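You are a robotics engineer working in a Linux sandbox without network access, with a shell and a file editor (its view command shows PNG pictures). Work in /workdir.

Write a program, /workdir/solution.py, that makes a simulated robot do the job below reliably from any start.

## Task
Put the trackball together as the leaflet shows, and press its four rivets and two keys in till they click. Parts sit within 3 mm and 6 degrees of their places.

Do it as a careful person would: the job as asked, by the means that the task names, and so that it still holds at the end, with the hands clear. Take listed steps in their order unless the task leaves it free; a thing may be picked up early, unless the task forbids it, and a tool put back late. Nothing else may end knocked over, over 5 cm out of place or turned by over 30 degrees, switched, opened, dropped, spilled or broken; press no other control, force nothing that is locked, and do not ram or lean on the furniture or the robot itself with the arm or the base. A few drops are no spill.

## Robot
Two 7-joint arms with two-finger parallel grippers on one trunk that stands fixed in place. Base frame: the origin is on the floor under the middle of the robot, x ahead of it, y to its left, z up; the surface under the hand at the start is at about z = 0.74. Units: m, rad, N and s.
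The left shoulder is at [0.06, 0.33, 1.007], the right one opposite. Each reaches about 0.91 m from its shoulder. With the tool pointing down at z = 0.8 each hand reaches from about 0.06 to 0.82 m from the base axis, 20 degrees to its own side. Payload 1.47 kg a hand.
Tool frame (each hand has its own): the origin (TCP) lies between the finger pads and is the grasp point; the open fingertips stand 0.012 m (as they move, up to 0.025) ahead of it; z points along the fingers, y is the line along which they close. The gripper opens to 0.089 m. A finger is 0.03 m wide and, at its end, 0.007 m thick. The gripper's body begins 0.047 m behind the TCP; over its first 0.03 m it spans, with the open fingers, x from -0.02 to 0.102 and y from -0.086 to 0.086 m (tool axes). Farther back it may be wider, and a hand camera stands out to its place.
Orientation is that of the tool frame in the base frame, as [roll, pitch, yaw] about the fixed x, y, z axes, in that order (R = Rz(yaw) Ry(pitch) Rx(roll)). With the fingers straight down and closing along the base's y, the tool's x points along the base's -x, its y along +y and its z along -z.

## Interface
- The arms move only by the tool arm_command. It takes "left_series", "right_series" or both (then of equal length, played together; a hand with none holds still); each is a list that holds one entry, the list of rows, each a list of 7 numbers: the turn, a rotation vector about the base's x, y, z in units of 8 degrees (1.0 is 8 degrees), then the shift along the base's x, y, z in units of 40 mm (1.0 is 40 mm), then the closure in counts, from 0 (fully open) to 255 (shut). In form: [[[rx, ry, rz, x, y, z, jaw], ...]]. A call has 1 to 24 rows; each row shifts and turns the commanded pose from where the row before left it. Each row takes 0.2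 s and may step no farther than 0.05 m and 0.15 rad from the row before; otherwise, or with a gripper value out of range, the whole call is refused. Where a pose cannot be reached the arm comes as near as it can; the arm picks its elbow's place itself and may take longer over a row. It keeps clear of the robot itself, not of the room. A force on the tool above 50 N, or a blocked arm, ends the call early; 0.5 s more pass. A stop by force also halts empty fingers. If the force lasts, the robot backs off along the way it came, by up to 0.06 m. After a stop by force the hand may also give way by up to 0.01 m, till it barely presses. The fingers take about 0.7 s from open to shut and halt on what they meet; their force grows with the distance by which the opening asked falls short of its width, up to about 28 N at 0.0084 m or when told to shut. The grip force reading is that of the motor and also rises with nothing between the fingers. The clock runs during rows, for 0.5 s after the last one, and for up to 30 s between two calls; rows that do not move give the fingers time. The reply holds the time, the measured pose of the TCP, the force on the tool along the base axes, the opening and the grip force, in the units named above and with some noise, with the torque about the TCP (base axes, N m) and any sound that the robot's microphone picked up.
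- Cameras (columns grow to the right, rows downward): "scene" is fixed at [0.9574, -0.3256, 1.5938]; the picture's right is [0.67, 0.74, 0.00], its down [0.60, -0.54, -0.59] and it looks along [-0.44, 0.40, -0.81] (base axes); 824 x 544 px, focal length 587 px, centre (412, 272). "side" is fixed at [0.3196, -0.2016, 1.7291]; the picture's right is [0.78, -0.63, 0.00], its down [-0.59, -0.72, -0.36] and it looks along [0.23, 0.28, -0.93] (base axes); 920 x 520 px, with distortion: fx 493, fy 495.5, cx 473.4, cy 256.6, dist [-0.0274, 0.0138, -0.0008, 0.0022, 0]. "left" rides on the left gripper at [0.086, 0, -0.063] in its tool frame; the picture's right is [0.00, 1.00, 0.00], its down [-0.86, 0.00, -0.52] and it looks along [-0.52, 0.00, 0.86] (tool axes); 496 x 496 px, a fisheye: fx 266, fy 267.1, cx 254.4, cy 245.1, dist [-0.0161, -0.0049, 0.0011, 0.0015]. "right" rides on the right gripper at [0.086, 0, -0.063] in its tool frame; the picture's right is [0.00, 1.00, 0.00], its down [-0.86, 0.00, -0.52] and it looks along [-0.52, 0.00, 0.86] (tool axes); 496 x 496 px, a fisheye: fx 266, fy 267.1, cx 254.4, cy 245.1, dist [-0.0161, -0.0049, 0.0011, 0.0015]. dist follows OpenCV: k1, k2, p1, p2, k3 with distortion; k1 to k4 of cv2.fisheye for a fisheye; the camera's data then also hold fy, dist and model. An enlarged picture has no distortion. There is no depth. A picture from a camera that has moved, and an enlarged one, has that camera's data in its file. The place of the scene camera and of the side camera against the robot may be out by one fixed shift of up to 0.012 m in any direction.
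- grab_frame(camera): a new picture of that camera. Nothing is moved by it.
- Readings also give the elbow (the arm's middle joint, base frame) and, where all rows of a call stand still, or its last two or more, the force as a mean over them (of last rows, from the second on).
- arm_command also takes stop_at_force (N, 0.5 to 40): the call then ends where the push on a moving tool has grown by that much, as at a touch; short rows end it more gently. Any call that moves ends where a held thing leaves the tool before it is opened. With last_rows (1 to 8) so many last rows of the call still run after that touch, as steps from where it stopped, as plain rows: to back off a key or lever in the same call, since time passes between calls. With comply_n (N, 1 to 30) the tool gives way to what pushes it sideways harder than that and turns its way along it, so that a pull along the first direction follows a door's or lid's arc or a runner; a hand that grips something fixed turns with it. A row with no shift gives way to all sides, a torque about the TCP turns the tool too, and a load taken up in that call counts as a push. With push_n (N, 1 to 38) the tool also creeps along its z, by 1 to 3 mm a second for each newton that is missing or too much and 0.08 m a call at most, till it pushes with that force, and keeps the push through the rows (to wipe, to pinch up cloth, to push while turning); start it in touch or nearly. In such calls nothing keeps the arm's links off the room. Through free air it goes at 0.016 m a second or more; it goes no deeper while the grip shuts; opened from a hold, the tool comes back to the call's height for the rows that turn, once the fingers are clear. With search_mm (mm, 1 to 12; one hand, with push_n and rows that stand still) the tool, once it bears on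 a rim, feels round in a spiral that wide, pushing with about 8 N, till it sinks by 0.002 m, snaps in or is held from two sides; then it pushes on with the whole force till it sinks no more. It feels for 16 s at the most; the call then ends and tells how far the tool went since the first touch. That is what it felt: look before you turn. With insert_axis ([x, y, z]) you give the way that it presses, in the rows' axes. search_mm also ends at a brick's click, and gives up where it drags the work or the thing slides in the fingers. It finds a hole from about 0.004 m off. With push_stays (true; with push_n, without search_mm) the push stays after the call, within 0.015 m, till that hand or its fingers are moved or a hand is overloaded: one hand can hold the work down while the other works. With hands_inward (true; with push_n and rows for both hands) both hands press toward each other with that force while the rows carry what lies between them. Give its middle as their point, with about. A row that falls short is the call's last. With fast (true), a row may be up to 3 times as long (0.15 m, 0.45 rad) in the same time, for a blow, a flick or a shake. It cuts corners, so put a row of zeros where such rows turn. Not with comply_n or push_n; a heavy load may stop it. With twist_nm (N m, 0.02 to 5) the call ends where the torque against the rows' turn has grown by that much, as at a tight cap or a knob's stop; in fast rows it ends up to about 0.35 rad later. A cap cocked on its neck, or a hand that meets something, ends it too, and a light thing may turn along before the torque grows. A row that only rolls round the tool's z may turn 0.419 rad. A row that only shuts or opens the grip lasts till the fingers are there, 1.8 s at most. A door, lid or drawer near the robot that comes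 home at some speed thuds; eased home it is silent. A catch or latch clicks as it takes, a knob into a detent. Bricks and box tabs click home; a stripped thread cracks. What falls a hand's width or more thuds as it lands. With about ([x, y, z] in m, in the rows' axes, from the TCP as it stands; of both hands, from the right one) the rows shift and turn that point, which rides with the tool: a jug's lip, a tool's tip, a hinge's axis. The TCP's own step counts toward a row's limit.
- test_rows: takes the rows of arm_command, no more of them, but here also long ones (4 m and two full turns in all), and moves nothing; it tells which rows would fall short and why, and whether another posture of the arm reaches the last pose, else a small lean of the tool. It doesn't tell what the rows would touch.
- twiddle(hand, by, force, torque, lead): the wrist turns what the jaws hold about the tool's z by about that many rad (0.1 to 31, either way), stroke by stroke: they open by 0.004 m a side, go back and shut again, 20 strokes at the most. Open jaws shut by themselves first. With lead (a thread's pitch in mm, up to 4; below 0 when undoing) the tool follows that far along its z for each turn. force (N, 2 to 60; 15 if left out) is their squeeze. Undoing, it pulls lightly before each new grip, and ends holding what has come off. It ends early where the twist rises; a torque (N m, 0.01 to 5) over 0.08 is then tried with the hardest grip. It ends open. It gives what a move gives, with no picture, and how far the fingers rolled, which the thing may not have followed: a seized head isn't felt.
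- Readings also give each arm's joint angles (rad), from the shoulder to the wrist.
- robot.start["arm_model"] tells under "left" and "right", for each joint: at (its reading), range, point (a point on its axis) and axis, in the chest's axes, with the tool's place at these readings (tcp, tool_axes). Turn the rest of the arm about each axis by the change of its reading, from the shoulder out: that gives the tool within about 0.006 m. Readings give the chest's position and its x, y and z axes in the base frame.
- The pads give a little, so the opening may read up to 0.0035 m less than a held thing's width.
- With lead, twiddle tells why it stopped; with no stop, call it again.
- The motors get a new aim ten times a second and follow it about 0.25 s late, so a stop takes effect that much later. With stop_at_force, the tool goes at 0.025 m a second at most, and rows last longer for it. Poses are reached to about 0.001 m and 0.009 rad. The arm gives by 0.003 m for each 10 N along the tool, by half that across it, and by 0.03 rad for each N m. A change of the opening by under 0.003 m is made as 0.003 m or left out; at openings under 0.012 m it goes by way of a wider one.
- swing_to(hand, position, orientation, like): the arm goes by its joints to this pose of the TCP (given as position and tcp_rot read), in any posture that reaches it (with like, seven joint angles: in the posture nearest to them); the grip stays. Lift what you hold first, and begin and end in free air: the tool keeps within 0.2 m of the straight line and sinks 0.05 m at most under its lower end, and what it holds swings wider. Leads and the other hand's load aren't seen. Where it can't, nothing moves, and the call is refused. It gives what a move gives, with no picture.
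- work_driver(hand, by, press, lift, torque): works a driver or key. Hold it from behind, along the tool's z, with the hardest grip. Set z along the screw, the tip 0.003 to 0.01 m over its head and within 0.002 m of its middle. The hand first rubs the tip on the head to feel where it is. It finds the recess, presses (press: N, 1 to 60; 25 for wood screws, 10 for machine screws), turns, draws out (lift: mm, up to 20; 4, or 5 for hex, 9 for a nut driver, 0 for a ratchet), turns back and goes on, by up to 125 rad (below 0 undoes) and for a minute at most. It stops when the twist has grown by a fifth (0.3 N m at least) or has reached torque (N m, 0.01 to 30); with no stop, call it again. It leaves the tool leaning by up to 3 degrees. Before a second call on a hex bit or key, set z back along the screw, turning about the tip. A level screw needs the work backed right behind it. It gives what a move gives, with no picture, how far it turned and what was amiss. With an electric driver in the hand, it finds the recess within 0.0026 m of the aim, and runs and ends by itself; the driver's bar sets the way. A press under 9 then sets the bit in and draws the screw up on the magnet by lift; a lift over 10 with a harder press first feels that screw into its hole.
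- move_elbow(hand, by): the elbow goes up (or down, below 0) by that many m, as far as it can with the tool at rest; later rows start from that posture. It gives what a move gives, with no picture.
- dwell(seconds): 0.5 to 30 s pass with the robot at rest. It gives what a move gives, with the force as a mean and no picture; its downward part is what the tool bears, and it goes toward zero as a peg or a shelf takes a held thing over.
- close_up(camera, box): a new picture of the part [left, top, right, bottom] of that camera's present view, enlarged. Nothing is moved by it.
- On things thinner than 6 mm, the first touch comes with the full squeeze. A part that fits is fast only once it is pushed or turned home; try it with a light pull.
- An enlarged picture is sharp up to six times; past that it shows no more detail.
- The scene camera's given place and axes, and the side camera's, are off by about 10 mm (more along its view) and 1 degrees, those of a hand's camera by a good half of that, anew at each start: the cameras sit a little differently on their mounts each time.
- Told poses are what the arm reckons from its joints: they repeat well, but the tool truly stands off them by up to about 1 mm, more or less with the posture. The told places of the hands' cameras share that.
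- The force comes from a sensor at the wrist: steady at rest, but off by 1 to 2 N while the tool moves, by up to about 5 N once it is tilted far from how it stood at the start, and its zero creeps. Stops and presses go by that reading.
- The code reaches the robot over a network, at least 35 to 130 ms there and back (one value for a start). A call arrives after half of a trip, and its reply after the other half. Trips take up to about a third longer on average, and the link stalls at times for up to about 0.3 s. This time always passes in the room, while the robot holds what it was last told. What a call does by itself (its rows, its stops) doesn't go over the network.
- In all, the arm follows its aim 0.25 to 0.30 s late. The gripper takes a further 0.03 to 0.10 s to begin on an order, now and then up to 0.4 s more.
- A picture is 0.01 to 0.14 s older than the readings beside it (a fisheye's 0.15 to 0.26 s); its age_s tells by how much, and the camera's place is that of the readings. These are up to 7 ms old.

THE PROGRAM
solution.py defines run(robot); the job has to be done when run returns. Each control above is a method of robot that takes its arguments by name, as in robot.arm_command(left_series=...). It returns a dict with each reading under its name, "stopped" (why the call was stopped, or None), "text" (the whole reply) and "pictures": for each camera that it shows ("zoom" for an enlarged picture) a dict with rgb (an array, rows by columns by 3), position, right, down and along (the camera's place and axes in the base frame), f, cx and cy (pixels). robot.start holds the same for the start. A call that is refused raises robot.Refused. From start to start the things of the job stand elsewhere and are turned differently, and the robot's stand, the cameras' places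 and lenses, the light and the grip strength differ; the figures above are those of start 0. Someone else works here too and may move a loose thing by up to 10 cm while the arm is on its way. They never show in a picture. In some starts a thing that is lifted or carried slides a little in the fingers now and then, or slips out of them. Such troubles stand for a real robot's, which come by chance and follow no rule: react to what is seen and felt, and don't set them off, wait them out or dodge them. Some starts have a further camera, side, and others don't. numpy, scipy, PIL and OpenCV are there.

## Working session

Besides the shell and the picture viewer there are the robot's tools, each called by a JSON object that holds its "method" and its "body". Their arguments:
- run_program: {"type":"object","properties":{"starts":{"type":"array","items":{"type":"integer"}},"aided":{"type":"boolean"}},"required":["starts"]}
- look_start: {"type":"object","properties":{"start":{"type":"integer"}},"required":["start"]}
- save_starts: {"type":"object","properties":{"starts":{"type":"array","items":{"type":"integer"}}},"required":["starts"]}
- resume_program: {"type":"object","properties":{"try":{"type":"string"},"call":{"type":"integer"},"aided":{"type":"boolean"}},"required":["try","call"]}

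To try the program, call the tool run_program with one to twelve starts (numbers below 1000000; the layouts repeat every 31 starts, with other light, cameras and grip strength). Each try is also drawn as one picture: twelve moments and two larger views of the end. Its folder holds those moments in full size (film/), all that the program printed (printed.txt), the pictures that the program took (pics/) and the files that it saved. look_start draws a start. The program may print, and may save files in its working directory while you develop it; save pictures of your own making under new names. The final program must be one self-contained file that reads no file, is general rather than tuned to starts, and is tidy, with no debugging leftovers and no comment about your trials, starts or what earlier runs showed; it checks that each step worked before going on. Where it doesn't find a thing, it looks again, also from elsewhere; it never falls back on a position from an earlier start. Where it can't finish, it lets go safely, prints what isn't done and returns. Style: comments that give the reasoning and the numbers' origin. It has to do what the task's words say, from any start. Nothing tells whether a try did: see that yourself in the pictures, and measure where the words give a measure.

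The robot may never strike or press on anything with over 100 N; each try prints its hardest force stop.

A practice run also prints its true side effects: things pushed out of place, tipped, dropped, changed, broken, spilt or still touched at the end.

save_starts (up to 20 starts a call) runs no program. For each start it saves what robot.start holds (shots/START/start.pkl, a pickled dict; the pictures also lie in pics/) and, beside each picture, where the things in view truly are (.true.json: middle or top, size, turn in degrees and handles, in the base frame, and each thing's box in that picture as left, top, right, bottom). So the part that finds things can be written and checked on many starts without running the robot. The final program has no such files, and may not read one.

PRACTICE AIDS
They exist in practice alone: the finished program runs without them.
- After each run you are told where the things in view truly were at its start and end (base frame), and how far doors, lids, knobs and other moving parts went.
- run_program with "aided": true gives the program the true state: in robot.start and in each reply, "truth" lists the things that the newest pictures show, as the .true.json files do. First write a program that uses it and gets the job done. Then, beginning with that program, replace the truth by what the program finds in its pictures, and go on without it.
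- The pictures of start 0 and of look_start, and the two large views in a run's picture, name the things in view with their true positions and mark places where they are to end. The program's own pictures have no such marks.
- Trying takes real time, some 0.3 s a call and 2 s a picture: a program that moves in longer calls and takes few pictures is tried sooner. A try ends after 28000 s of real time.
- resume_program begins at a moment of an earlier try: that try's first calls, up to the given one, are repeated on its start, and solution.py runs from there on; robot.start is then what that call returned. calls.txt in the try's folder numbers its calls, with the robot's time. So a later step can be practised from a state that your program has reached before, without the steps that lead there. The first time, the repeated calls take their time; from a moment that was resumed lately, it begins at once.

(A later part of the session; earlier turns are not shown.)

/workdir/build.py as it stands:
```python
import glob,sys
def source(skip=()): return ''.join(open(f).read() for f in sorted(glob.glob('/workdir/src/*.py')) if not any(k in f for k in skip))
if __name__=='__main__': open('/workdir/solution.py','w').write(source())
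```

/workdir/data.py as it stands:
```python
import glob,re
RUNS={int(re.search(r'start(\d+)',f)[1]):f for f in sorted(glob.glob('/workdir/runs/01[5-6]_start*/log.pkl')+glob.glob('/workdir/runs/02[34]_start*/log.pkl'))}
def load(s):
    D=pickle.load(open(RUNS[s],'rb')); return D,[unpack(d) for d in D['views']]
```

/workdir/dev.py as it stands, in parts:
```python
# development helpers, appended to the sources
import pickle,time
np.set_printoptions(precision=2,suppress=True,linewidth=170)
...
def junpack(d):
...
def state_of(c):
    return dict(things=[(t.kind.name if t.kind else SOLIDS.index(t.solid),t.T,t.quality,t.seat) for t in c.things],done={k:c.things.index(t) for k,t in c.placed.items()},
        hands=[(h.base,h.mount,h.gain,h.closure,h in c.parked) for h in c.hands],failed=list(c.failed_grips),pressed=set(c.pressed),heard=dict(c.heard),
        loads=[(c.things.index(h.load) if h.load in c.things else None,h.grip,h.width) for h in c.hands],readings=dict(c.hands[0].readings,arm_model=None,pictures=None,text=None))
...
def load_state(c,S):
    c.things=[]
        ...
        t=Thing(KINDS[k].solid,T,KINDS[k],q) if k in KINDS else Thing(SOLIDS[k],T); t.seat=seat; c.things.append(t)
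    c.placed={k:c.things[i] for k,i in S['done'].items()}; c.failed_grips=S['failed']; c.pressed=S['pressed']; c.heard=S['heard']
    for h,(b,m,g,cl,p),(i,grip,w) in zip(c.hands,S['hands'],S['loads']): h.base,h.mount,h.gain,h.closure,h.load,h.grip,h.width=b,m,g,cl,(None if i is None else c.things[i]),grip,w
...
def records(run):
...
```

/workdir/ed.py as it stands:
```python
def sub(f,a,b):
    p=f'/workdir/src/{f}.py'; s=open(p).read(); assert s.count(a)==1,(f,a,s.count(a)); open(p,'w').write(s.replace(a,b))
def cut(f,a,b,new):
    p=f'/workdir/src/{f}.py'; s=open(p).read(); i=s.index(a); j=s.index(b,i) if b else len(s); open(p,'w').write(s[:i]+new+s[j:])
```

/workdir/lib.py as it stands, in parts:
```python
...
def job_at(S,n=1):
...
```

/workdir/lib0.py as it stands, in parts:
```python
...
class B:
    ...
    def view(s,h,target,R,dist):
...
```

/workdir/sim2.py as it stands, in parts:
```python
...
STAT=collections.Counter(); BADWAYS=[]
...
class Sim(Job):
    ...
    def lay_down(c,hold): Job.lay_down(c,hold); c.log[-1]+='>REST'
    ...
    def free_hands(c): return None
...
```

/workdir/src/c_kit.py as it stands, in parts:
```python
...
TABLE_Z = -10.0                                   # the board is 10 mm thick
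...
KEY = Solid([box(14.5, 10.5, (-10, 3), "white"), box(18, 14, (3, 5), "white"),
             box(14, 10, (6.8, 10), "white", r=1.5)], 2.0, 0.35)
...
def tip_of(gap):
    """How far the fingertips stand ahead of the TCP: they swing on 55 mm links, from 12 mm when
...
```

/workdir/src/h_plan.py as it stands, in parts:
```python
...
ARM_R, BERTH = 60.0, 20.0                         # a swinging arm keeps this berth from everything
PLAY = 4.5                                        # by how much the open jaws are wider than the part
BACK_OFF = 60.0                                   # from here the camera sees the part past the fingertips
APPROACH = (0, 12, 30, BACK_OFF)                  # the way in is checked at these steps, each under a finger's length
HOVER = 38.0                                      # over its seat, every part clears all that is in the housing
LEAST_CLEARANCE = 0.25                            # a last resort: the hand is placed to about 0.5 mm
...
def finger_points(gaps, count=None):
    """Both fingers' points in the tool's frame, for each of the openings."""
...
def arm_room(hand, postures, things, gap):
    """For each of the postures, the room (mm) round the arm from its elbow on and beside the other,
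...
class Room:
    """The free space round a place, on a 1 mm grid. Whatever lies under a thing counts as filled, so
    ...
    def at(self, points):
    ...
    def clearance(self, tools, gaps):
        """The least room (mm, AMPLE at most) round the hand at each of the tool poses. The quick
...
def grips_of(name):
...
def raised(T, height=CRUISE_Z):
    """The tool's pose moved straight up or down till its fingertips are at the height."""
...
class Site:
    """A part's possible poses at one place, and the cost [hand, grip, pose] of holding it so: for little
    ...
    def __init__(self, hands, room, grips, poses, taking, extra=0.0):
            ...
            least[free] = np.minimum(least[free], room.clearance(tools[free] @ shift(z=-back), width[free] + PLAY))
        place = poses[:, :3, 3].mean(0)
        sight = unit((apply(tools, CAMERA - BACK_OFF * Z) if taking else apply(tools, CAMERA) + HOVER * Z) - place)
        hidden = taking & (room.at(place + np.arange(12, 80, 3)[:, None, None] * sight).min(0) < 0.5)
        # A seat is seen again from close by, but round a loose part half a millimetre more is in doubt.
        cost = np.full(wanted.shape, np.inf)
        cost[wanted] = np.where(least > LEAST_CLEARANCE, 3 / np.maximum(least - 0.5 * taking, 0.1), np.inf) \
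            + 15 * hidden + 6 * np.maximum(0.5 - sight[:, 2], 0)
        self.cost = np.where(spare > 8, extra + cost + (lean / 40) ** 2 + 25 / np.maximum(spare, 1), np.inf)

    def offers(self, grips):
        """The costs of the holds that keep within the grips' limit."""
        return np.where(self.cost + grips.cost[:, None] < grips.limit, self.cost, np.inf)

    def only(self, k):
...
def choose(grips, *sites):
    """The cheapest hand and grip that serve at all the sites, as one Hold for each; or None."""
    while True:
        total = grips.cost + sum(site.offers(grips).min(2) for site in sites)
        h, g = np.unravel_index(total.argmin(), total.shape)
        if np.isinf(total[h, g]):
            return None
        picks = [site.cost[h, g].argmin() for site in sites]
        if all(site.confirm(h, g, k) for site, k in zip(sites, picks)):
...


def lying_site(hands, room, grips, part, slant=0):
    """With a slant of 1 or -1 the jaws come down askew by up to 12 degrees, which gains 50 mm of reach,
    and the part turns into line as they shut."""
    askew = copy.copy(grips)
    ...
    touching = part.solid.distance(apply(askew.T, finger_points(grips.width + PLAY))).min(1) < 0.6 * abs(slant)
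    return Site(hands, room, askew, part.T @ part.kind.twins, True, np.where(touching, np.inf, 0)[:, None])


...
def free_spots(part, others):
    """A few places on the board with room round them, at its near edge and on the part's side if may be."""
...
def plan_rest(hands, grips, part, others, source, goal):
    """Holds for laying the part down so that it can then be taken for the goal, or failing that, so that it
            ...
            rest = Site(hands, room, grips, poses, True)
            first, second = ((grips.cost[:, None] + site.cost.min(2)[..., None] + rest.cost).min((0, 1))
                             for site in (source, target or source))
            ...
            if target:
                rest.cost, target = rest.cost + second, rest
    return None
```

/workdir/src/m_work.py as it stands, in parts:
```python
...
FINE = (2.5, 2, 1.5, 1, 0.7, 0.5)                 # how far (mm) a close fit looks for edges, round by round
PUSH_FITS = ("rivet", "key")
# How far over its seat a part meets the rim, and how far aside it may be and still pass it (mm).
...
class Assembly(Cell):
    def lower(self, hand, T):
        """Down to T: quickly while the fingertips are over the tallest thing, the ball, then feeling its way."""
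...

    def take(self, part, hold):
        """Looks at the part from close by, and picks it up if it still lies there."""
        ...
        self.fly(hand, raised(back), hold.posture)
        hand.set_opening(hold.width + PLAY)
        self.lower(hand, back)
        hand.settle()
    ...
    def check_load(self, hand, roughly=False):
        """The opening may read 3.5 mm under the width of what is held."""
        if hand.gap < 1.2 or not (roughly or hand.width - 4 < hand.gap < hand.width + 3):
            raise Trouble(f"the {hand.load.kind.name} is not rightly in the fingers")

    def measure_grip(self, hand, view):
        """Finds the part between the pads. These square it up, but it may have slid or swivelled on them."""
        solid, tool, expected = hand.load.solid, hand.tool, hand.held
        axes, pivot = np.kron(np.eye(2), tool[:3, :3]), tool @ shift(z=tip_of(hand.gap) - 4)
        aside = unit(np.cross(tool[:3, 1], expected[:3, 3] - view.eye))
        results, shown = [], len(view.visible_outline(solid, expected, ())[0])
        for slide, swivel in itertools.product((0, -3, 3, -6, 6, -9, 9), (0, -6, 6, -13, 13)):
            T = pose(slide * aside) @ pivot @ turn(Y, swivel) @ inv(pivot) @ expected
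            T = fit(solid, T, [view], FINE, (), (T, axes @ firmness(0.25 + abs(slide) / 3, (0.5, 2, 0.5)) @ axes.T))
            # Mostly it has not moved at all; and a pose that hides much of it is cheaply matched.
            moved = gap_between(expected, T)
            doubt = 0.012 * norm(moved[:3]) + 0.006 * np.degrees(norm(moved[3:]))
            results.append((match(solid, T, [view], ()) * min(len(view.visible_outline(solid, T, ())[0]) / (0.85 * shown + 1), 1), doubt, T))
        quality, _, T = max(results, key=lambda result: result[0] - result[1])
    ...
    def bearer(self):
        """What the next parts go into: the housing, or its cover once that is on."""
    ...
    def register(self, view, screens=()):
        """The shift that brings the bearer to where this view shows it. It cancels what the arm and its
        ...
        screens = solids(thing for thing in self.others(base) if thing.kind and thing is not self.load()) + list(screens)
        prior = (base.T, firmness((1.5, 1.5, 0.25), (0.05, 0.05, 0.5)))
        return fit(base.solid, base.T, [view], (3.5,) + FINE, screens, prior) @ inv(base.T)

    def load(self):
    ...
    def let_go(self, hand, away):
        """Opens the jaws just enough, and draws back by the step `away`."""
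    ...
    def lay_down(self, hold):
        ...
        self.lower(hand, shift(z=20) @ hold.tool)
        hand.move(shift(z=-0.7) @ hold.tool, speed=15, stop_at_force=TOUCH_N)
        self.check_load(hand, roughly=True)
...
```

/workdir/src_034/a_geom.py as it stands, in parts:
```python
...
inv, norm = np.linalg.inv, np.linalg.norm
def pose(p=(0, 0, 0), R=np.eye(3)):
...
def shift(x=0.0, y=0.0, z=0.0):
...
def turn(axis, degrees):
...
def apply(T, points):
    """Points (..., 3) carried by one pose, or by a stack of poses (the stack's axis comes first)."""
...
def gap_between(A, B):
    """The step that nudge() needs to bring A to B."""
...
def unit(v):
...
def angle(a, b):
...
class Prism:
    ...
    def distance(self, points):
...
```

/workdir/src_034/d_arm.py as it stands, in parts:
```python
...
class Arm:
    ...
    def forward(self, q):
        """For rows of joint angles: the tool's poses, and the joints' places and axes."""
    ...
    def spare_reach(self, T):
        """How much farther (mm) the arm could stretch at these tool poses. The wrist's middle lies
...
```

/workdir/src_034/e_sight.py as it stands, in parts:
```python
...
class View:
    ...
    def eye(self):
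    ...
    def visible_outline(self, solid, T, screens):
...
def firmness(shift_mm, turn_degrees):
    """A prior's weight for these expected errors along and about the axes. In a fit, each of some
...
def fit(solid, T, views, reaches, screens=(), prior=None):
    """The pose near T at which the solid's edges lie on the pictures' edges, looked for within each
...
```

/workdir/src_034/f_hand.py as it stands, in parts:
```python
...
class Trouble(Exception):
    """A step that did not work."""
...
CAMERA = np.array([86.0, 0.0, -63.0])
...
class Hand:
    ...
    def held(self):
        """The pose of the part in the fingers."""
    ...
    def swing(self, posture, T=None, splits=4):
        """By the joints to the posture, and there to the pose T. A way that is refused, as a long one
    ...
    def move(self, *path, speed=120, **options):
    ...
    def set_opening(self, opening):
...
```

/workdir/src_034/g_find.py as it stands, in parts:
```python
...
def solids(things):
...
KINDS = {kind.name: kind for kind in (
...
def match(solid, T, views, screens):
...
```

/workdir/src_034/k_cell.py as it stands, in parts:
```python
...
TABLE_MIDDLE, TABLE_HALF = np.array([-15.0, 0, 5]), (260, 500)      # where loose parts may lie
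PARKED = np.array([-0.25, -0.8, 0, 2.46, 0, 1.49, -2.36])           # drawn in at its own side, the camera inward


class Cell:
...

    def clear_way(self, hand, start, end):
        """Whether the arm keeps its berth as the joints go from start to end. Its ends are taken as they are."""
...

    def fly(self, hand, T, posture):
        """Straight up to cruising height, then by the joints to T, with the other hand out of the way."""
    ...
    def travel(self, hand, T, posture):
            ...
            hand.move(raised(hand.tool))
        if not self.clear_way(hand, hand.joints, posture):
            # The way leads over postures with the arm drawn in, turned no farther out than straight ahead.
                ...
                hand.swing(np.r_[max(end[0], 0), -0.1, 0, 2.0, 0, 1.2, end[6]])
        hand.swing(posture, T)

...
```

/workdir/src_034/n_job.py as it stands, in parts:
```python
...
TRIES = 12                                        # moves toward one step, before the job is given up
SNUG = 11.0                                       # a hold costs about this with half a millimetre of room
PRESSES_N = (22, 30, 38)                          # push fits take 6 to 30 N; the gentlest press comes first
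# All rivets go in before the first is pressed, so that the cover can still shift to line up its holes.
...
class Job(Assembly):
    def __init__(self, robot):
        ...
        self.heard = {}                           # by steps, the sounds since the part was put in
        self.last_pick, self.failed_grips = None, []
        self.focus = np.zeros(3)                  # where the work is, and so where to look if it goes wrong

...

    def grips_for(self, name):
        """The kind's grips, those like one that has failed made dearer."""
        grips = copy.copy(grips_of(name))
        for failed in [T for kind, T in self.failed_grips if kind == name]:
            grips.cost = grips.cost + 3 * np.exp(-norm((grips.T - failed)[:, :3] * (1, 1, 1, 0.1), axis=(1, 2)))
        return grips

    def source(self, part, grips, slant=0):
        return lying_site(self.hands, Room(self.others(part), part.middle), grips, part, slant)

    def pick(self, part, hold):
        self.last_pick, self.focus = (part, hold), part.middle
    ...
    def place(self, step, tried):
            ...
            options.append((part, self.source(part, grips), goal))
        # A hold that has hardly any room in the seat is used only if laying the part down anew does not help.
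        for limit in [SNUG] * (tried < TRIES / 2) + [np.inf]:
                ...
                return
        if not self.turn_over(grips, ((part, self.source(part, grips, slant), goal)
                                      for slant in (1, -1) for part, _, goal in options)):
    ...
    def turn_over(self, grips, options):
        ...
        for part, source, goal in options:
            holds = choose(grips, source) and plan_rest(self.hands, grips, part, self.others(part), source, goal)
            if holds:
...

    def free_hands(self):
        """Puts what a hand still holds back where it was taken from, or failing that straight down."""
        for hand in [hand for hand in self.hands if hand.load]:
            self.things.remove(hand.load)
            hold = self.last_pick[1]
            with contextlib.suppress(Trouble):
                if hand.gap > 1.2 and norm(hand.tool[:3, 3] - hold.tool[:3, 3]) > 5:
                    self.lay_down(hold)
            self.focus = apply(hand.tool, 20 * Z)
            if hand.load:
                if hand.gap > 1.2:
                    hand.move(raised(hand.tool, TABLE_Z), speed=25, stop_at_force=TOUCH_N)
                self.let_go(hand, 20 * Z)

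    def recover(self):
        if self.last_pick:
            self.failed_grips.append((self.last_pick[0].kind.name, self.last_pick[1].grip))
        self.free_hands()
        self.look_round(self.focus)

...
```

```bash
cd /workdir && python3 - <<'E'
from ed import *
sub('h_plan','''        place = poses[:, :3, 3].mean(0)
        sight = unit((apply(tools, CAMERA - BACK_OFF * Z) if taking else apply(tools, CAMERA) + HOVER * Z) - place)
        hidden = taking & (room.at(place + np.arange(12, 80, 3)[:, None, None] * sight).min(0) < 0.5)
        # A seat is seen again from close by, but round a loose part half a millimetre more is in doubt.
        cost = np.full(wanted.shape, np.inf)
        cost[wanted] = np.where(least > LEAST_CLEARANCE, 3 / np.maximum(least - 0.5 * taking, 0.1), np.inf) \\
            + 15 * hidden + 6 * np.maximum(0.5 - sight[:, 2], 0)
        self.cost = np.where(spare > 8, extra + cost + (lean / 40) ** 2 + 25 / np.maximum(spare, 1), np.inf)

    def offers(self, grips):
        """The costs of the holds that keep within the grips' limit."""
        return np.where(self.cost + grips.cost[:, None] < grips.limit, self.cost, np.inf)
''','''        # A seat is placed better than a loose part and what stands round it, by some half a millimetre.
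        cramped = np.where(least > LEAST_CLEARANCE, 3 / np.maximum(least - 0.5 * taking, 0.1), np.inf)
        # The camera should look down by 30 degrees or more, and see a loose part past all else.
        place, over = poses[:, :3, 3].mean(0), tools @ shift(z=-BACK_OFF) if taking else shift(z=HOVER) @ tools
        sight = unit(apply(over, CAMERA[None])[:, 0] - place)
        hidden = taking & (room.at(place + np.arange(12, 80, 3)[:, None, None] * sight).min(0) < 0.5)
        cost = np.full(wanted.shape, np.inf)
        cost[wanted] = cramped + 6 * np.maximum(0.5 - sight[:, 2], 0) + 15 * hidden
        self.cost = np.where(spare > 8, extra + cost + (lean / 40) ** 2 + 25 / np.maximum(spare, 1), np.inf)
        self.onward = 0.0                         # for each pose, what it costs to go on from there

    def offers(self, grips):
        """The costs of the holds that keep within the grips' limit."""
        return np.where(self.cost + grips.cost[:, None] < grips.limit, self.cost + self.onward, np.inf)
''')
sub('h_plan','''        total = grips.cost + sum(site.offers(grips).min(2) for site in sites)
''','''        offers = [site.offers(grips) for site in sites]
        total = grips.cost + sum(offer.min(2) for offer in offers)
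''')
sub('h_plan','picks = [site.cost[h, g].argmin() for site in sites]','picks = [offer[h, g].argmin() for offer in offers]')
sub('h_plan','''            first, second = ((grips.cost[:, None] + site.cost.min(2)[..., None] + rest.cost).min((0, 1))''',
'''            first, second = ((grips.cost[:, None] + site.offers(grips).min(2)[..., None] + rest.offers(grips)).min((0, 1))''')
sub('h_plan','rest.cost, target = rest.cost + second, rest','rest.onward, target = second, rest')
sub('h_plan','''def lying_site(hands, room, grips, part, slant=0):
    """With a slant of 1 or -1 the jaws come down askew by up to 12 degrees, which gains 50 mm of reach,
    and the part turns into line as they shut."""''','''def lying_site(hands, room, grips, part, slant, failed):
    """With a slant of 1 or -1 the jaws come down askew by up to 12 degrees, which gains 50 mm of reach,
    and the part turns into line as they shut. Holds within some 20 mm and 20 degrees of the `failed`
    ones cost more."""''')
sub('h_plan','''    return Site(hands, room, askew, part.T @ part.kind.twins, True, np.where(touching, np.inf, 0)[:, None])
''','''    site = Site(hands, room, askew, part.T @ part.kind.twins, True, np.where(touching, np.inf, 0)[:, None])
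    for hold in failed:
        site.cost += 8 * np.exp(-(((site.tools - hold.tool) * (2, 2, 2, 0.05)) ** 2).sum((2, 3)))
    return site


def opening_for(part, hold):
    """The opening for the way in. A fingertip that comes in 2 mm aside would nudge the part away, so the
    room is shared out between the part and what stands round it."""
    tools, crowding, least = np.array([hold.tool @ shift(z=-back) for back in APPROACH]), {}, np.inf
    for opening in hold.width + PLAY + np.arange(0, 6, 1.5):
        gaps = np.full(len(tools), opening)
        own = part.solid.distance(apply(inv(part.T) @ tools, finger_points(gaps))).min()
        least = min(least, hold.room.clearance(tools, gaps).min())
        crowding[opening] = 1 / max(own, 0.01) + 1 / max(least, 0.01)
    return min(crowding, key=crowding.get)
''')

# the job
cut('n_job','    def grips_for(self, name):','    def pick(self, part, hold):','''    def grips_for(self, name):
        """The kind's grips, those like one that has failed made dearer."""
        grips = copy.copy(grips_of(name))
        for failed in self.failed[name]:
            grips.cost = grips.cost + 1.5 * np.exp(-norm((grips.T - failed.grip)[:, :3] * (1, 1, 1, 0.1), axis=(1, 2)))
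        return grips

    def source(self, part, grips, slant=0):
        return lying_site(self.hands, Room(self.others(part), part.middle), grips, part, slant, self.failed[part.kind.name])

''')
sub('n_job','''        self.last_pick, self.failed_grips = None, []
''','''        self.last_pick = None
        self.failed = {name: [] for name in KINDS}          # the holds that parts were taken with in vain
''')
sub('n_job','self.failed_grips.append((self.last_pick[0].kind.name, self.last_pick[1].grip))','self.failed[self.last_pick[0].kind.name].append(self.last_pick[1])')
cut('n_job','        # A hold that has hardly any room','        if not self.turn_over(grips, ((part','''        # A poor hold is used only if laying the part down anew does not help.
        for grips.limit in LIMITS if tried < TRIES / 2 else LIMITS[-1:]:
            if self.put_directly(step, grips, options) or self.turn_over(grips, options):
                return
''')
sub('n_job','''SNUG = 11.0                                       # a hold costs about this with half a millimetre of room
''','''LIMITS = (11, 20, np.inf)                         # what a hold may cost; 11 is about half a millimetre of room
''')
sub('n_job','holds = choose(grips, source) and plan_rest(','holds = choose(grips, source) and choose(grips, goal) and plan_rest(')
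E
sed -n '/def place/,/def put_directly/p' src/n_job.py; cat sim2.py
```

```text
    def place(self, step, tried):
        """One move toward the step: it puts a part in, or lays it down better, or clears another away."""
        name, seat = STEPS[step][0], self.seat(step)
        loose = [part for part in self.parts(name) if part.seat is None]
        for part in loose:
            if part.quality > SURE and sits(part, seat):
                part.seat, self.placed[step] = seat, part
                return
        if self.clear_away(sorted((thing for thing in self.loose() if on_housing(thing) and thing not in loose),
                                  key=lambda thing: -thing.middle[2])):
            return
        if not loose:
            raise Trouble(f"no {name} is to be seen")
        grips, options = self.grips_for(name), []
        for part in loose:
            if not options or norm(part.middle[:2]) < 130 or norm(options[-1][0].middle[:2]) < 130:
                goal = seat_site(self.hands, Room(self.others(part), seat[:3, 3]), grips, part.kind, seat)
            options.append((part, self.source(part, grips), goal))
        # A poor hold is used only if laying the part down anew does not help.
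        for grips.limit in LIMITS if tried < TRIES / 2 else LIMITS[-1:]:
            if self.put_directly(step, grips, options) or self.turn_over(grips, options):
                return
        if not self.turn_over(grips, ((part, self.source(part, grips, slant), goal)
                                      for slant in (1, -1) for part, _, goal in options)):
            self.make_room(loose[0])

    def put_directly(self, step, grips, options):
# kinematic simulation with joints: counts the ways that are not clear
from lib import *
import collections
STAT=collections.Counter(); BADWAYS=[]
def fake_call(h,control,**a):
    if control=='swing_to': q=h.arm.solve(pose(1000*np.array(a['position']),Rotation.from_euler('xyz',a['orientation']).as_matrix()),np.array([a['like']]),15)[0][0]
    elif control=='arm_command':
        T=inv(h.base)@h.tool; q=h.joints
        for r in np.array(a[h.side+'_series'][0]):
            T=nudge(T,np.r_[r[3:6]*40,np.radians(r[:3]*8)])
        q=h.arm.solve(T,q[None],15)[0][0]
        gap=np.interp(-h.closure,-np.array(CLOSURES,float),OPENINGS); h.readings[h.side+'_finger_gap']=(max(gap,h.width) if h.load else gap)/1000
    else: return {'stopped':None}
    T=h.arm.forward(q[None])[0][0]
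    h.readings.update({h.side+'_joint angles':q.tolist(),h.side+'_position':(T[:3,3]/1000).tolist(),h.side+'_tcp_rot':Rotation.from_matrix(T[:3,:3]).as_euler('xyz').tolist()})
    return {'stopped':None}
Hand.call=fake_call; Hand.look=lambda *a:None
swing0=Hand.swing
def swing(h,q,T=None):
    c=h.cell; ok=c.clear_way(h,h.joints,q); STAT['swing']+=1
    if not ok: STAT['UNCLEAR']+=1; print('   unclear',h.side,h.joints,q,[x.min().round() for x in arm_room(h,np.linspace(h.joints,q,25),c.others(h.load),h.gap)])
    if h.load:
        P=(h.base@h.arm.forward(np.linspace(h.joints,q,25))[0]); tip=apply(P,25*Z[None])[:,0]
        c.top=max(c.top,tip[:,2].max()); c.out=min(c.out,tip[:,0].min())
    swing0(h,q,T)
Hand.swing=swing
class Sim(Job):
    def travel(c,hand,T,posture):
        n=STAT['swing']; c.top=0; c.out=0; q0=hand.joints; Job.travel(c,hand,T,posture)
        STAT['load' if hand.load else 'empty',STAT['swing']-n]+=1
        if hand.load: CARRY.append((c.top,c.out,STAT['swing']-n))
    def take(c,part,hold):
        hand,back=hold.hand,hold.tool@shift(z=-BACK_OFF)
        c.fly(hand,raised(back),hold.posture); hand.set_opening(hold.width+PLAY); hand.move(back); hand.move(hold.tool)
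        hand.load,hand.grip,hand.width=part,hold.grip,hold.width; hand.set_opening(0); hand.move(raised(hand.tool))
        c.log.append(f'{part.kind.name[:3]}:{hold.hand.side[0]}{hold.width:.0f}/{angle(hold.tool[:3,2],-Z):.0f}'); c.picks+=1
    def put_in(c,hold,seat):
        h=hold.hand; c.fly(h,raised(hold.tool),hold.posture); h.move(hold.tool); p=h.load; c.let_go(h,20*Z); p.T=seat; c.log[-1]+=f'>{angle(hold.tool[:3,2],-Z):.0f}({hold.cost:.0f})'; COST.append((p.kind.name,hold.cost))
    def press(c,*a): Job.press(c,*a); return ['snap']
    def audit(c,hand,*a): c.views_round(hand,30*Z,95,(135,35,-75))
    def lay_down(c,hold): Job.lay_down(c,hold); c.log[-1]+='>REST'
    def look_round(c,place): raise StopIteration
    def free_hands(c): return None
CARRY=[];COST=[]
def simulate(s,first=0):
    c=job_of(s); c.__class__=Sim; c.log=[]; c.picks=0; t0=time.process_time()
    for h in c.hands: h.cell=c
    for h in c.hands: c.panorama(h)
    for k,(name,seat) in enumerate(STEPS[:first]):
        p=[p for p in c.parts(name) if p.seat is None][0]; p.T=p.seat=seat; c.placed[k]=p
    try: c.assemble()
    except StopIteration: pass
    ok=len(c.placed)==15
    print(s,'OK' if ok else 'FAIL',c.picks,f'{time.process_time()-t0:.0f}s',' '.join(c.log if '-v' in sys.argv else [l for l in c.log if 'REST' in l or l[:3]=='riv']),'' if ok else [(p.kind.name,p.middle.round().tolist(),p.T[:3,2].round(2).tolist()) for p in c.parts(STEPS[min(set(range(15))-set(c.placed))][0]) if p.seat is None],flush=True)
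if __name__=='__main__':
    for s in [a for a in sys.argv[2:] if a!='-v']: simulate(int(s),first=int(sys.argv[1]))
    print(STAT); C=np.array(CARRY); print('carry top',np.percentile(C[:,0],[50,75,90,97,100]).round(),'out',np.percentile(C[:,1],[50,25,10,3,0]).round())
    for k in KINDS: print(k,np.sort([x for n,x in COST if n==k]).round(1)[[0,-4,-3,-2,-1]] if sum(n==k for n,x in COST)>3 else '')
```

```bash
cd /workdir && python3 - <<'E'
from ed import *
sub('n_job','''        for grips.limit in LIMITS if tried < TRIES / 2 else LIMITS[-1:]:
''','''        for limit in LIMITS if tried < TRIES / 2 else LIMITS[-1:]:
            grips.limit = limit
''')
cut('k_cell','    def clear_way(self, hand, start, end):','    def fly(self, hand, T, posture):','''    def way_to(self, hand, end):
        """The postures by which the arm gets to the posture `end` with its berth kept: directly if it can,
        else over one or two that are drawn in or held high. Failing that, the way with the most room."""
        start, things = hand.joints, self.others(hand.load)
        stops = [start, end] + [np.r_[swivel, shape, spin] for swivel in (0, 0.5, max(start[0], end[0]))
                                for shape in DETOURS for spin in (start[6], end[6])]

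        @functools.cache
        def room(a, b):
            return np.min(arm_room(hand, np.linspace(stops[a], stops[b], 25), things, hand.gap), 0)

        def legs(way):
            return (room(a, b).min() for a, b in itertools.pairwise(way))

        berth = min(BERTH, room(0, 1)[0], room(0, 1)[-1])
        ways = sorted(([0, *via, 1] for count in range(3) for via in itertools.permutations(range(2, len(stops)), count)),
                      key=lambda way: sum(1 + norm(stops[a] - stops[b]) for a, b in itertools.pairwise(way)))
        clear = (way for way in ways if all(least >= berth for least in legs(way)))
        return [stops[k] for k in (next(clear, None) or max(ways, key=lambda way: min(legs(way))))[1:]]

''')
cut('k_cell','        if not self.clear_way(hand, hand.joints, posture):','        hand.swing(posture, T)','''        for stop in self.way_to(hand, posture)[:-1]:
            hand.swing(stop)
''')
sub('k_cell','''the camera inward
''','''the camera inward
DETOURS = ((-0.1, 0, 2.0, 0, 1.2), (0.25, 0, 1.25, 0, 1.3))         # the second to sixth joints: drawn in; held high
''')
cut('m_work','    def lower(self, hand, T):','    def take(self, part, hold):','''    def feel_to(self, hand, T, force, speed=25):
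        """Moves to T unless the tool meets something, and tells whether it got within 2 mm. A tilted
        tool's force reading errs by up to 5 N, so a stop counts only if the next move gets no farther."""
        for _ in range(3):
            before = hand.tool[:3, 3]
            if not hand.move(T, speed=speed, stop_at_force=force)["stopped"] or norm(hand.tool[:3, 3] - T[:3, 3]) < 2:
                return True
            if norm(hand.tool[:3, 3] - before) < 2:
                break
        return False

    def lower(self, hand, T):
        """Down to T: quickly while the fingertips are over the tallest thing, the ball, then feeling its way."""
        over = raised(T, 115 if hand.load else 80)
        if T[2, 3] < over[2, 3] < hand.tool[2, 3] and hand.move(over)["stopped"]:
            raise Trouble("the hand was stopped on its way down")
        if not self.feel_to(hand, T, GUARD_N):
            raise Trouble("the hand met something on its way down")

''')
sub('m_work','''        hand.set_opening(hold.width + PLAY)
        self.lower(hand, back)''','''        hand.set_opening(opening_for(part, hold))
        self.lower(hand, back)''')
sub('m_work','hand.move(shift(z=-0.7) @ hold.tool, speed=15, stop_at_force=TOUCH_N)','self.feel_to(hand, shift(z=-0.7) @ hold.tool, TOUCH_N, speed=15)')
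cut('m_work','    def measure_grip(self, hand, view):','            # Mostly it has not moved at all','''    def measure_grip(self, hand, view):
        """Finds the part between the pads. These square it up, but it may have slid or swivelled on them,
        and a key may also have rolled on the thin edges of its flange."""
        solid, tool, expected = hand.load.solid, hand.tool, hand.held
        axes, pivot = np.kron(np.eye(2), tool[:3, :3]), tool @ shift(z=tip_of(hand.gap) - 4)
        aside, edge = unit(np.cross(tool[:3, 1], expected[:3, 3] - view.eye)), np.cross(Y, hand.grip[2, :3])
        turns = [turn(Y, swivel) for swivel in (0, -6, 6, -13, 13)]
        rolls, give = ([turn(unit(edge), roll) for roll in (-7, 7)], 2) if solid is KEY else ([], (0.5, 2, 0.5))
        results, shown = [], len(view.visible_outline(solid, expected, ())[0])
        for slide, turned in itertools.product((0, -3, 3, -6, 6, -9, 9), turns + rolls):
            T = pose(slide * aside) @ pivot @ turned @ inv(pivot) @ expected
            T = fit(solid, T, [view], FINE, (), (T, axes @ firmness(0.25 + abs(slide) / 3, give) @ axes.T))
''')
E
cat > t51.py <<'E'
from lib import *
import glob
for run in sorted(glob.glob('runs/034_*')):
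    out=''; R=list(records(run[5:]))
    for k,r in enumerate(R):
        if r['tag']=='grip':
            S=dict(r['state'],failed={}); c=job_at(S); h=c.hands[r['side']=='right']
            if h.load.solid is not KEY: continue
            old=h.grip; h.grip=r['pre']; v=junpack(r['view']); qo=match(KEY,h.tool@inv(old),[v],())
            c.measure_grip(h,v); d=gap_between(inv(r['pre']),inv(h.grip))*[1,1,1,57,57,57]
            n=len(R[k+1]['dabs'])-1 if R[k+1]['tag']=='feel' else -1
            out+=f" | {d[3]:.0f},{d[4]:.0f},{d[5]:.0f} q{qo:.2f}>{match(KEY,h.held,[v],()):.2f} n{n}"
    print(run[-2:],out,flush=True)
E
python3 t51.py
```

```text
55  | -0,1,0 q0.72>0.73 n10 | 0,-1,0 q0.66>0.66 n2
56  | -1,-1,-0 q0.76>0.75 n4 | 0,-1,0 q0.78>0.78 n2
57  | 1,2,0 q0.73>0.72 n2 | -2,-1,0 q0.71>0.73 n12
58  | -1,0,1 q0.59>0.59 n2 | 2,0,-0 q0.55>0.60 n2
59  | -1,0,-0 q0.66>0.67 n3 | 1,-2,-0 q0.60>0.61 n4
60  | 0,-0,0 q0.74>0.75 n5 | 0,-0,-1 q0.76>0.75 n2
61 
62  | 1,-0,-0 q0.74>0.74 n2 | 1,0,-1 q0.72>0.73 n12
63  | 1,-0,-1 q0.74>0.73 n2 | 1,0,1 q0.76>0.75 n7
64  | -0,1,-1 q0.74>0.73 n2 | -0,0,-0 q0.60>0.60 n2
65  | 3,-1,-1 q0.62>0.66 n31 | 3,1,-1 q0.61>0.67 n33 | 5,1,-1 q0.58>0.68 n49 | 1,1,-1 q0.55>0.55 n3 | -0,1,0 q0.64>0.64 n2
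76  | 1,0,0 q0.65>0.65 n4 | 1,0,-0 q0.73>0.73 n2
```

```bash
cd /workdir && python3 - <<'E'
from ed import *
sub('m_work','''        turns = [turn(Y, swivel) for swivel in (0, -6, 6, -13, 13)]
        rolls, give = ([turn(unit(edge), roll) for roll in (-7, 7)], 2) if solid is KEY else ([], (0.5, 2, 0.5))
''','''        turns = [turn(Y, swivel) for swivel in (0, -6, 6, -13, 13)]
        turns += [turn(unit(edge), roll) for roll in (-4, 4, -8, 8) if solid is KEY]
''')
sub('m_work','turns + rolls):','turns):')
sub('m_work','abs(slide) / 3, give)','abs(slide) / 3, (0.5, 2, 0.5))')
E
python3 t51.py; cat t36.py | head -30
```

```text
55  | 0,1,0 q0.72>0.72 n10 | 0,-0,0 q0.66>0.66 n2
56  | -0,-1,-0 q0.76>0.76 n4 | 0,-1,0 q0.78>0.78 n2
57  | 0,2,-0 q0.73>0.73 n2 | -0,-1,-0 q0.71>0.71 n12
58  | -0,0,0 q0.59>0.59 n2 | -0,3,-0 q0.55>0.55 n2
59  | -0,1,0 q0.66>0.66 n3 | 0,-2,-0 q0.60>0.60 n4
60  | -0,1,0 q0.74>0.74 n5 | 0,-0,-0 q0.76>0.76 n2
61 
62  | 0,-0,-0 q0.74>0.74 n2 | 0,0,-0 q0.72>0.72 n12
63  | 0,-0,-0 q0.74>0.74 n2 | 0,0,0 q0.76>0.76 n7
64  | -0,0,-0 q0.74>0.73 n2 | -0,0,-0 q0.60>0.60 n2
65  | 4,-1,-0 q0.62>0.66 n31 | 4,1,-0 q0.61>0.67 n33 | 4,-0,-0 q0.58>0.66 n49 | 0,0,-0 q0.55>0.55 n3 | -0,1,0 q0.64>0.64 n2
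76  | 0,-0,-0 q0.65>0.65 n4 | 0,0,-0 q0.73>0.73 n2
exec(open('lib.py').read())
import collections
st=collections.defaultdict(list)
for s in range(43,55):
    for r in records(f'029_start{s}'):
        if r['tag']=='feel':
            n=sum(1 for d in r['dabs'][1:] if abs(d[3][:2]).sum()>0.01 or 0)
            st[r['kind']].append(len(r['dabs'])-1)
            if len(r['dabs'])>7 or not r['ok']:
                a=unit(r['sight']*(1,1,0)); M=np.array([a,np.cross(Z,a),Z])
                print(s,r['call'],r['kind'],r['side'],r['ok'],'lean',round(angle(r['home'][:3,2],-Z)),'drop',round(r['drop'],1),'sight',r['sight'],'at',apply(r['home'],20*Z).round())
                print('    ',' '.join(f"{'!' if f>10 else ''}{'%.1f,%.1f,%.1f'%tuple(M@p)}{'' if s else '~'}" for f,s,p,_,_ in r['dabs'][1:]))
for k in st: print(k,sorted(st[k]))
```

```bash
cd /workdir && cat > t52.py <<'E'
from lib import *
import glob
def reg(c,view,screens,k,firm):
    base=c.bearer(); screens=solids(t for t in c.others(base) if t.kind and t is not c.load())+list(screens)
    W=firmness(1.5,(0.05,0.05,0.5)); s=unit(c.seatp-view.eye); n=np.r_[unit(s*(1,1,k)),0,0,0]
    W=W+np.outer(n,n)*(0.4/firm)**2
    return fit(base.solid,base.T,[view],(3.5,)+FINE,screens,(base.T,W))@inv(base.T)
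rows=[]
for run in sorted(glob.glob('runs/034_*')+glob.glob('runs/029_*')):
    R=list(records(run[5:]))
    for k,r in enumerate(R):
        if r['tag']=='feel' and r['ok'] and R[k-1]['tag']=='grip' and r['kind'] not in('ball','cover'):
            g=R[k-1]; c=job_at(dict(g['state'],failed={})); h=c.hands[g['side']=='right']; v=junpack(g['view'])
            sc=[(h.load.solid,h.held)]; p=(r['home']@inv(h.grip))[:3,3]; c.seatp=p
            M0=c.register(v,sc); e=r['dabs'][-1][2][:2]; q=apply(inv(M0),p)
            out=[e]+[e-(apply(M,q)-p)[:2] for M in [np.eye(4)]+[reg(c,v,sc,kk,f) for kk,f in ((1000,.1),(4,.25),(4,.1),(2,.1),(1,.1))]]
            rows.append((run[5:],r['kind'],-r['sight'][2],unit(r['sight'][:2]),np.array(out),len(r['dabs'])-1))
pickle.dump(rows,open('v/reg.pkl','wb'))
E
time python3 t52.py; cat > t53.py <<'E'
from lib import *
rows=pickle.load(open('v/reg.pkl','rb'))
print('old none z.1 k4.25 k4.1 k2.1 k1.1')
for lo,hi in ((0,.35),(.35,.6),(.6,.8),(.8,1.1)):
    S=[r for r in rows if lo<=r[2]<hi]; A=np.array([r[4]@r[3] for r in S]); B=np.array([r[4]@(r[3][::-1]*(-1,1)) for r in S])
    print(lo,len(S),'dabs',np.mean([r[5] for r in S]).round(1),'along rms',np.sqrt((A**2).mean(0)),'mean',A.mean(0),'across',np.sqrt((B**2).mean(0))[[0,1,4]])
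E
python3 t53.py
```

```text
old none z.1 k4.25 k4.1 k2.1 k1.1
0 10 dabs 4.4 along rms [1.55 1.63 2.19 1.27 1.28 1.42 1.51] mean [-0.4  -0.02 -0.47 -0.24 -0.23 -0.2  -0.19] across [0.22 0.7  0.79]
0.35 41 dabs 3.1 along rms [0.57 0.78 0.58 0.56 0.6  0.62 0.65] mean [ 0.04 -0.07 -0.02  0.   -0.05 -0.06 -0.06] across [0.49 0.74 0.49]
0.6 95 dabs 3.1 along rms [0.63 0.67 0.63 0.61 0.6  0.59 0.59] mean [0.23 0.16 0.21 0.22 0.2  0.2  0.19] across [0.44 0.71 0.44]
0.8 154 dabs 4.7 along rms [0.76 0.77 0.76 0.76 0.76 0.75 0.74] mean [0.44 0.3  0.43 0.43 0.42 0.41 0.4 ] across [0.44 0.55 0.44]
real	2m27.883s
user	2m24.741s
sys	0m5.771s
```

```bash
cd /workdir && cat > t53.py <<'E'
from lib import *
rows=pickle.load(open('v/reg.pkl','rb'))
for r in rows:
    if r[2]<.35: print(r[0],r[1],round(r[2],2),r[5],(r[4]@np.c_[r[3],r[3][::-1]*(-1,1)])[[0,1,3]].round(1).tolist())
for kind in KINDS:
  for lo,hi in ((.35,.8),(.8,1.1)):
   for run in ('029','034'):
    S=[r for r in rows if r[1]==kind and lo<=r[2]<hi and r[0][:3]==run]
    if len(S)>2: A=np.array([r[4][3]@r[3] for r in S]); print(kind,lo,run,len(S),'dabs',np.mean([r[5] for r in S]).round(1),'mean',A.mean().round(2),'sd',A.std().round(2))
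E
python3 t53.py
```

```text
029_start49 rivet 0.23 2 [[0.6, -0.3], [-1.7, -0.2], [-1.1, -0.4]]
029_start52 rivet 0.35 2 [[0.3, -0.3], [0.2, -0.5], [0.3, -0.3]]
034_start57 rivet 0.19 7 [[2.3, -0.4], [1.4, -0.7], [1.8, -0.4]]
034_start58 rivet 0.18 3 [[-0.7, -0.1], [-2.0, -0.4], [-1.6, -0.0]]
034_start58 rivet 0.2 20 [[-3.9, 0.3], [3.0, -0.4], [0.2, -2.5]]
034_start62 rivet 0.23 2 [[-1.3, -0.1], [-2.7, 0.9], [-2.9, -0.3]]
034_start65 rivet 0.31 2 [[0.1, -0.1], [0.4, -0.9], [0.2, -0.1]]
034_start76 rivet 0.14 2 [[-0.4, -0.1], [0.1, -0.6], [-0.1, -0.1]]
034_start76 rivet 0.14 2 [[-0.1, -0.1], [0.4, 0.2], [0.4, -0.1]]
034_start76 rivet 0.15 2 [[-0.9, -0.3], [0.7, 1.3], [0.6, -0.3]]
switch 0.35 029 8 dabs 4.9 mean 0.16 sd 0.62
switch 0.35 034 9 dabs 5.6 mean -0.21 sd 0.74
switch 0.8 029 15 dabs 6.2 mean 0.91 sd 0.53
switch 0.8 034 15 dabs 3.3 mean 0.26 sd 0.46
encoder 0.35 029 15 dabs 2.0 mean 0.18 sd 0.24
encoder 0.35 034 11 dabs 2.0 mean 0.2 sd 0.43
encoder 0.8 029 9 dabs 2.0 mean 0.0 sd 0.23
encoder 0.8 034 13 dabs 2.0 mean 0.08 sd 0.22
sensor 0.35 029 4 dabs 5.0 mean 0.95 sd 0.56
sensor 0.35 034 4 dabs 4.5 mean 0.15 sd 0.69
sensor 0.8 029 20 dabs 4.5 mean 0.49 sd 0.65
sensor 0.8 034 20 dabs 3.8 mean 0.19 sd 0.42
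rivet 0.35 029 30 dabs 2.1 mean 0.06 sd 0.41
rivet 0.35 034 34 dabs 2.8 mean -0.01 sd 0.51
rivet 0.8 029 12 dabs 4.3 mean 0.18 sd 0.61
idler 0.35 029 7 dabs 2.1 mean 0.44 sd 0.32
idler 0.35 034 7 dabs 2.0 mean 0.31 sd 0.34
idler 0.8 029 5 dabs 2.0 mean 0.06 sd 0.14
idler 0.8 034 5 dabs 2.2 mean 0.3 sd 0.29
key 0.35 029 3 dabs 14.3 mean 1.72 sd 0.92
key 0.35 034 4 dabs 2.2 mean 0.09 sd 0.22
key 0.8 029 19 dabs 8.6 mean 1.27 sd 0.48
key 0.8 034 19 dabs 6.7 mean 0.34 sd 0.55
```

```bash
cd /workdir && python3 - <<'E'
from ed import *
sub('h_plan','cramped + 6 * np.maximum','cramped + 10 * np.maximum')
sub('m_work','''        prior = (base.T, firmness((1.5, 1.5, 0.25), (0.05, 0.05, 0.5)))
        return fit(base.solid, base.T, [view], (3.5,) + FINE, screens, prior) @ inv(base.T)''','''        # One view cannot tell how far off it is. That is left to the arm, which errs half as much in height.
        depth = np.r_[unit((apply(base.T, 30 * Z) - view.eye) * (1, 1, 4)), 0, 0, 0]
        weight = firmness(1.5, (0.05, 0.05, 0.5)) + firmness(0.25, 1)[0, 0] * np.outer(depth, depth)
        return fit(base.solid, base.T, [view], (3.5,) + FINE, screens, (base.T, weight)) @ inv(base.T)''')
cut('n_job','    def free_hands(self):','    def recover(self):','''    def free_hands(self):
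        """Puts what a hand still holds back where it was taken from, or failing that on the board as it
        is held. Fingers that hold something are never opened high up."""
        for hand in [hand for hand in self.hands if hand.load]:
            self.things, hold = self.others(hand.load), self.last_pick[1]
            if hand.gap > EMPTY and norm(hand.tool[:3, 3] - hold.tool[:3, 3]) > 10:
                with contextlib.suppress(Trouble):
                    self.lay_down(hold)
                if hand.load and hand.gap > EMPTY:
                    over = raised(pose(next(free_spots(hand.load, self.things)), hand.tool[:3, :3]))
                    hand.move(raised(hand.tool), over)
                    self.feel_to(hand, raised(hand.tool, TABLE_Z), TOUCH_N)
                    if hand.held[2, 3] > 90:
                        raise Trouble(f"the {hand.load.kind.name} cannot be put down")
            self.focus = apply(hand.tool, 20 * Z)
            if hand.load:
                self.let_go(hand, 20 * Z)

''')
sub('m_work','if hand.gap < 1.2 or not','if hand.gap < EMPTY or not')
sub('m_work','''PUSH_FITS = (''','''EMPTY = 1.2                                       # the thinnest thing that is gripped is a wheel of 2 mm
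PUSH_FITS = (''')
s=open('dev.py').read()
s=s.replace("failed=list(c.failed_grips)","failed={k:[(h.grip,h.tool) for h in v] for k,v in c.failed.items()}")
s=s.replace("c.failed_grips=S['failed']","c.failed={k:[types.SimpleNamespace(grip=g,tool=t) for g,t in (S['failed'].get(k,[]) if isinstance(S['failed'],dict) else [])] for k in KINDS}")
s=s.replace("import pickle,time","import pickle,time,types")
open('dev.py','w').write(s)
s=open('sim2.py').read()
s=s.replace("c=h.cell; ok=c.clear_way(h,h.joints,q);","c=h.cell; rm=np.min(arm_room(h,np.linspace(h.joints,q,25),c.others(h.load),h.gap),0); ok=rm.min()>=min(BERTH,rm[0],rm[-1])-2;")
s=s.replace("hand.set_opening(hold.width+PLAY); hand.move(back)","op=opening_for(part,hold); STAT['play',round(op-hold.width,1)]+=1; hand.set_opening(op); hand.move(back)")
s=s.replace("""{angle(hold.tool[:3,2],-Z):.0f}'); c.picks""","""{angle(hold.tool[:3,2],-Z):.0f}({hold.cost:.0f})'); c.picks""")
open('sim2.py','w').write(s)
E
cat > t54.py <<'E'
from lib import *
R=list(records('034_start61'))
k=[k for k,r in enumerate(R) if r['tag']=='take' and r['call']==423][0]
c=job_at(R[k]['state']); h=c.hands[1]; t0=time.process_time()
end=np.array([ 1.12,0.45,-0.09,1.65,-0.54,1.11,-1.32])
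W=c.way_to(h,end); print(np.array(W),time.process_time()-t0)
for a,b in itertools.pairwise([h.joints]+W):
    Q=np.linspace(a,b,7); print((h.base@h.arm.forward(Q)[0])[:,:3,3].round().tolist(),np.min(arm_room(h,Q,c.others(h.load),20.),0).round())
# 60: far idler
R=list(records('034_start60'))
for r in R:
    if r['tag']=='step' and r['step']==2:
        c=job_at(r['state']); p=c.parts('idler')[0]; g=c.grips_for('idler'); out=[]
        for slant in (0,1,-1):
            s=c.source(p,g,slant); n=np.isfinite(s.cost).sum(); hs=choose(g,s); out.append((n,hs and (hs[0].hand.side,hs[0].width,round(hs[0].cost,1),round(hs[0].hand.spare_reach(hs[0].tool)),round(angle(hs[0].tool[:3,2],-Z)))))
        print(p.middle,p.T[:3,0],out)
E
python3 t54.py 2>&1 | sed 's/np.float64//g;s/np.int64//g'
```

```text
[[ 0.5  -0.1   0.    2.    0.    1.2  -1.32]
 [ 1.12  0.45 -0.09  1.65 -0.54  1.11 -1.32]] 0.09680580999999999
[[-147.0, 194.0, 163.0], [-81.0, 263.0, 263.0], [-65.0, 300.0, 342.0], [-74.0, 289.0, 367.0], [-88.0, 216.0, 344.0], [-108.0, 79.0, 301.0], [-157.0, -100.0, 273.0]] [ 18.  23.  73. 112. 153. 210. 204.]
[[-157.0, -100.0, 273.0], [-150.0, -69.0, 257.0], [-146.0, -34.0, 241.0], [-147.0, 4.0, 224.0], [-151.0, 45.0, 206.0], [-161.0, 87.0, 187.0], [-178.0, 131.0, 169.0]] [204. 222. 206. 189. 171. 121.  76.]
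[130.71  36.23   3.61] [-0.65  0.67  0.35] [((0), None), ((3), ('left', (16.0), (12.4), 16, 41)), ((0), None)]
[130.71  36.23   3.61] [-0.65  0.67  0.35] [((0), None), ((3), ('left', (16.0), (12.4), 16, 41)), ((0), None)]
[136.27  29.82  -1.87] [ 0.06 -1.    0.02] [((0), None), ((0), None), ((0), None)]
[136.05  29.77  -1.84] [ 0.06 -1.    0.01] [((0), None), ((0), None), ((0), None)]
[136.03  29.66  -1.76] [-0.06  1.   -0.01] [((0), None), ((0), None), ((0), None)]
[136.18  29.61  -2.03] [ 0.05 -1.    0.  ] [((0), None), ((1), ('right', (34.2), (33.7), 25, 45)), ((0), None)]
[-145.    -60.      7.93] [-0. -1.  0.] [((1841), ('right', (34.2), (1.6), 174, 0)), ((1424), ('right', (34.2), (1.8), 185, 7)), ((1446), ('right', (34.2), (1.8), 185, 7))]
```

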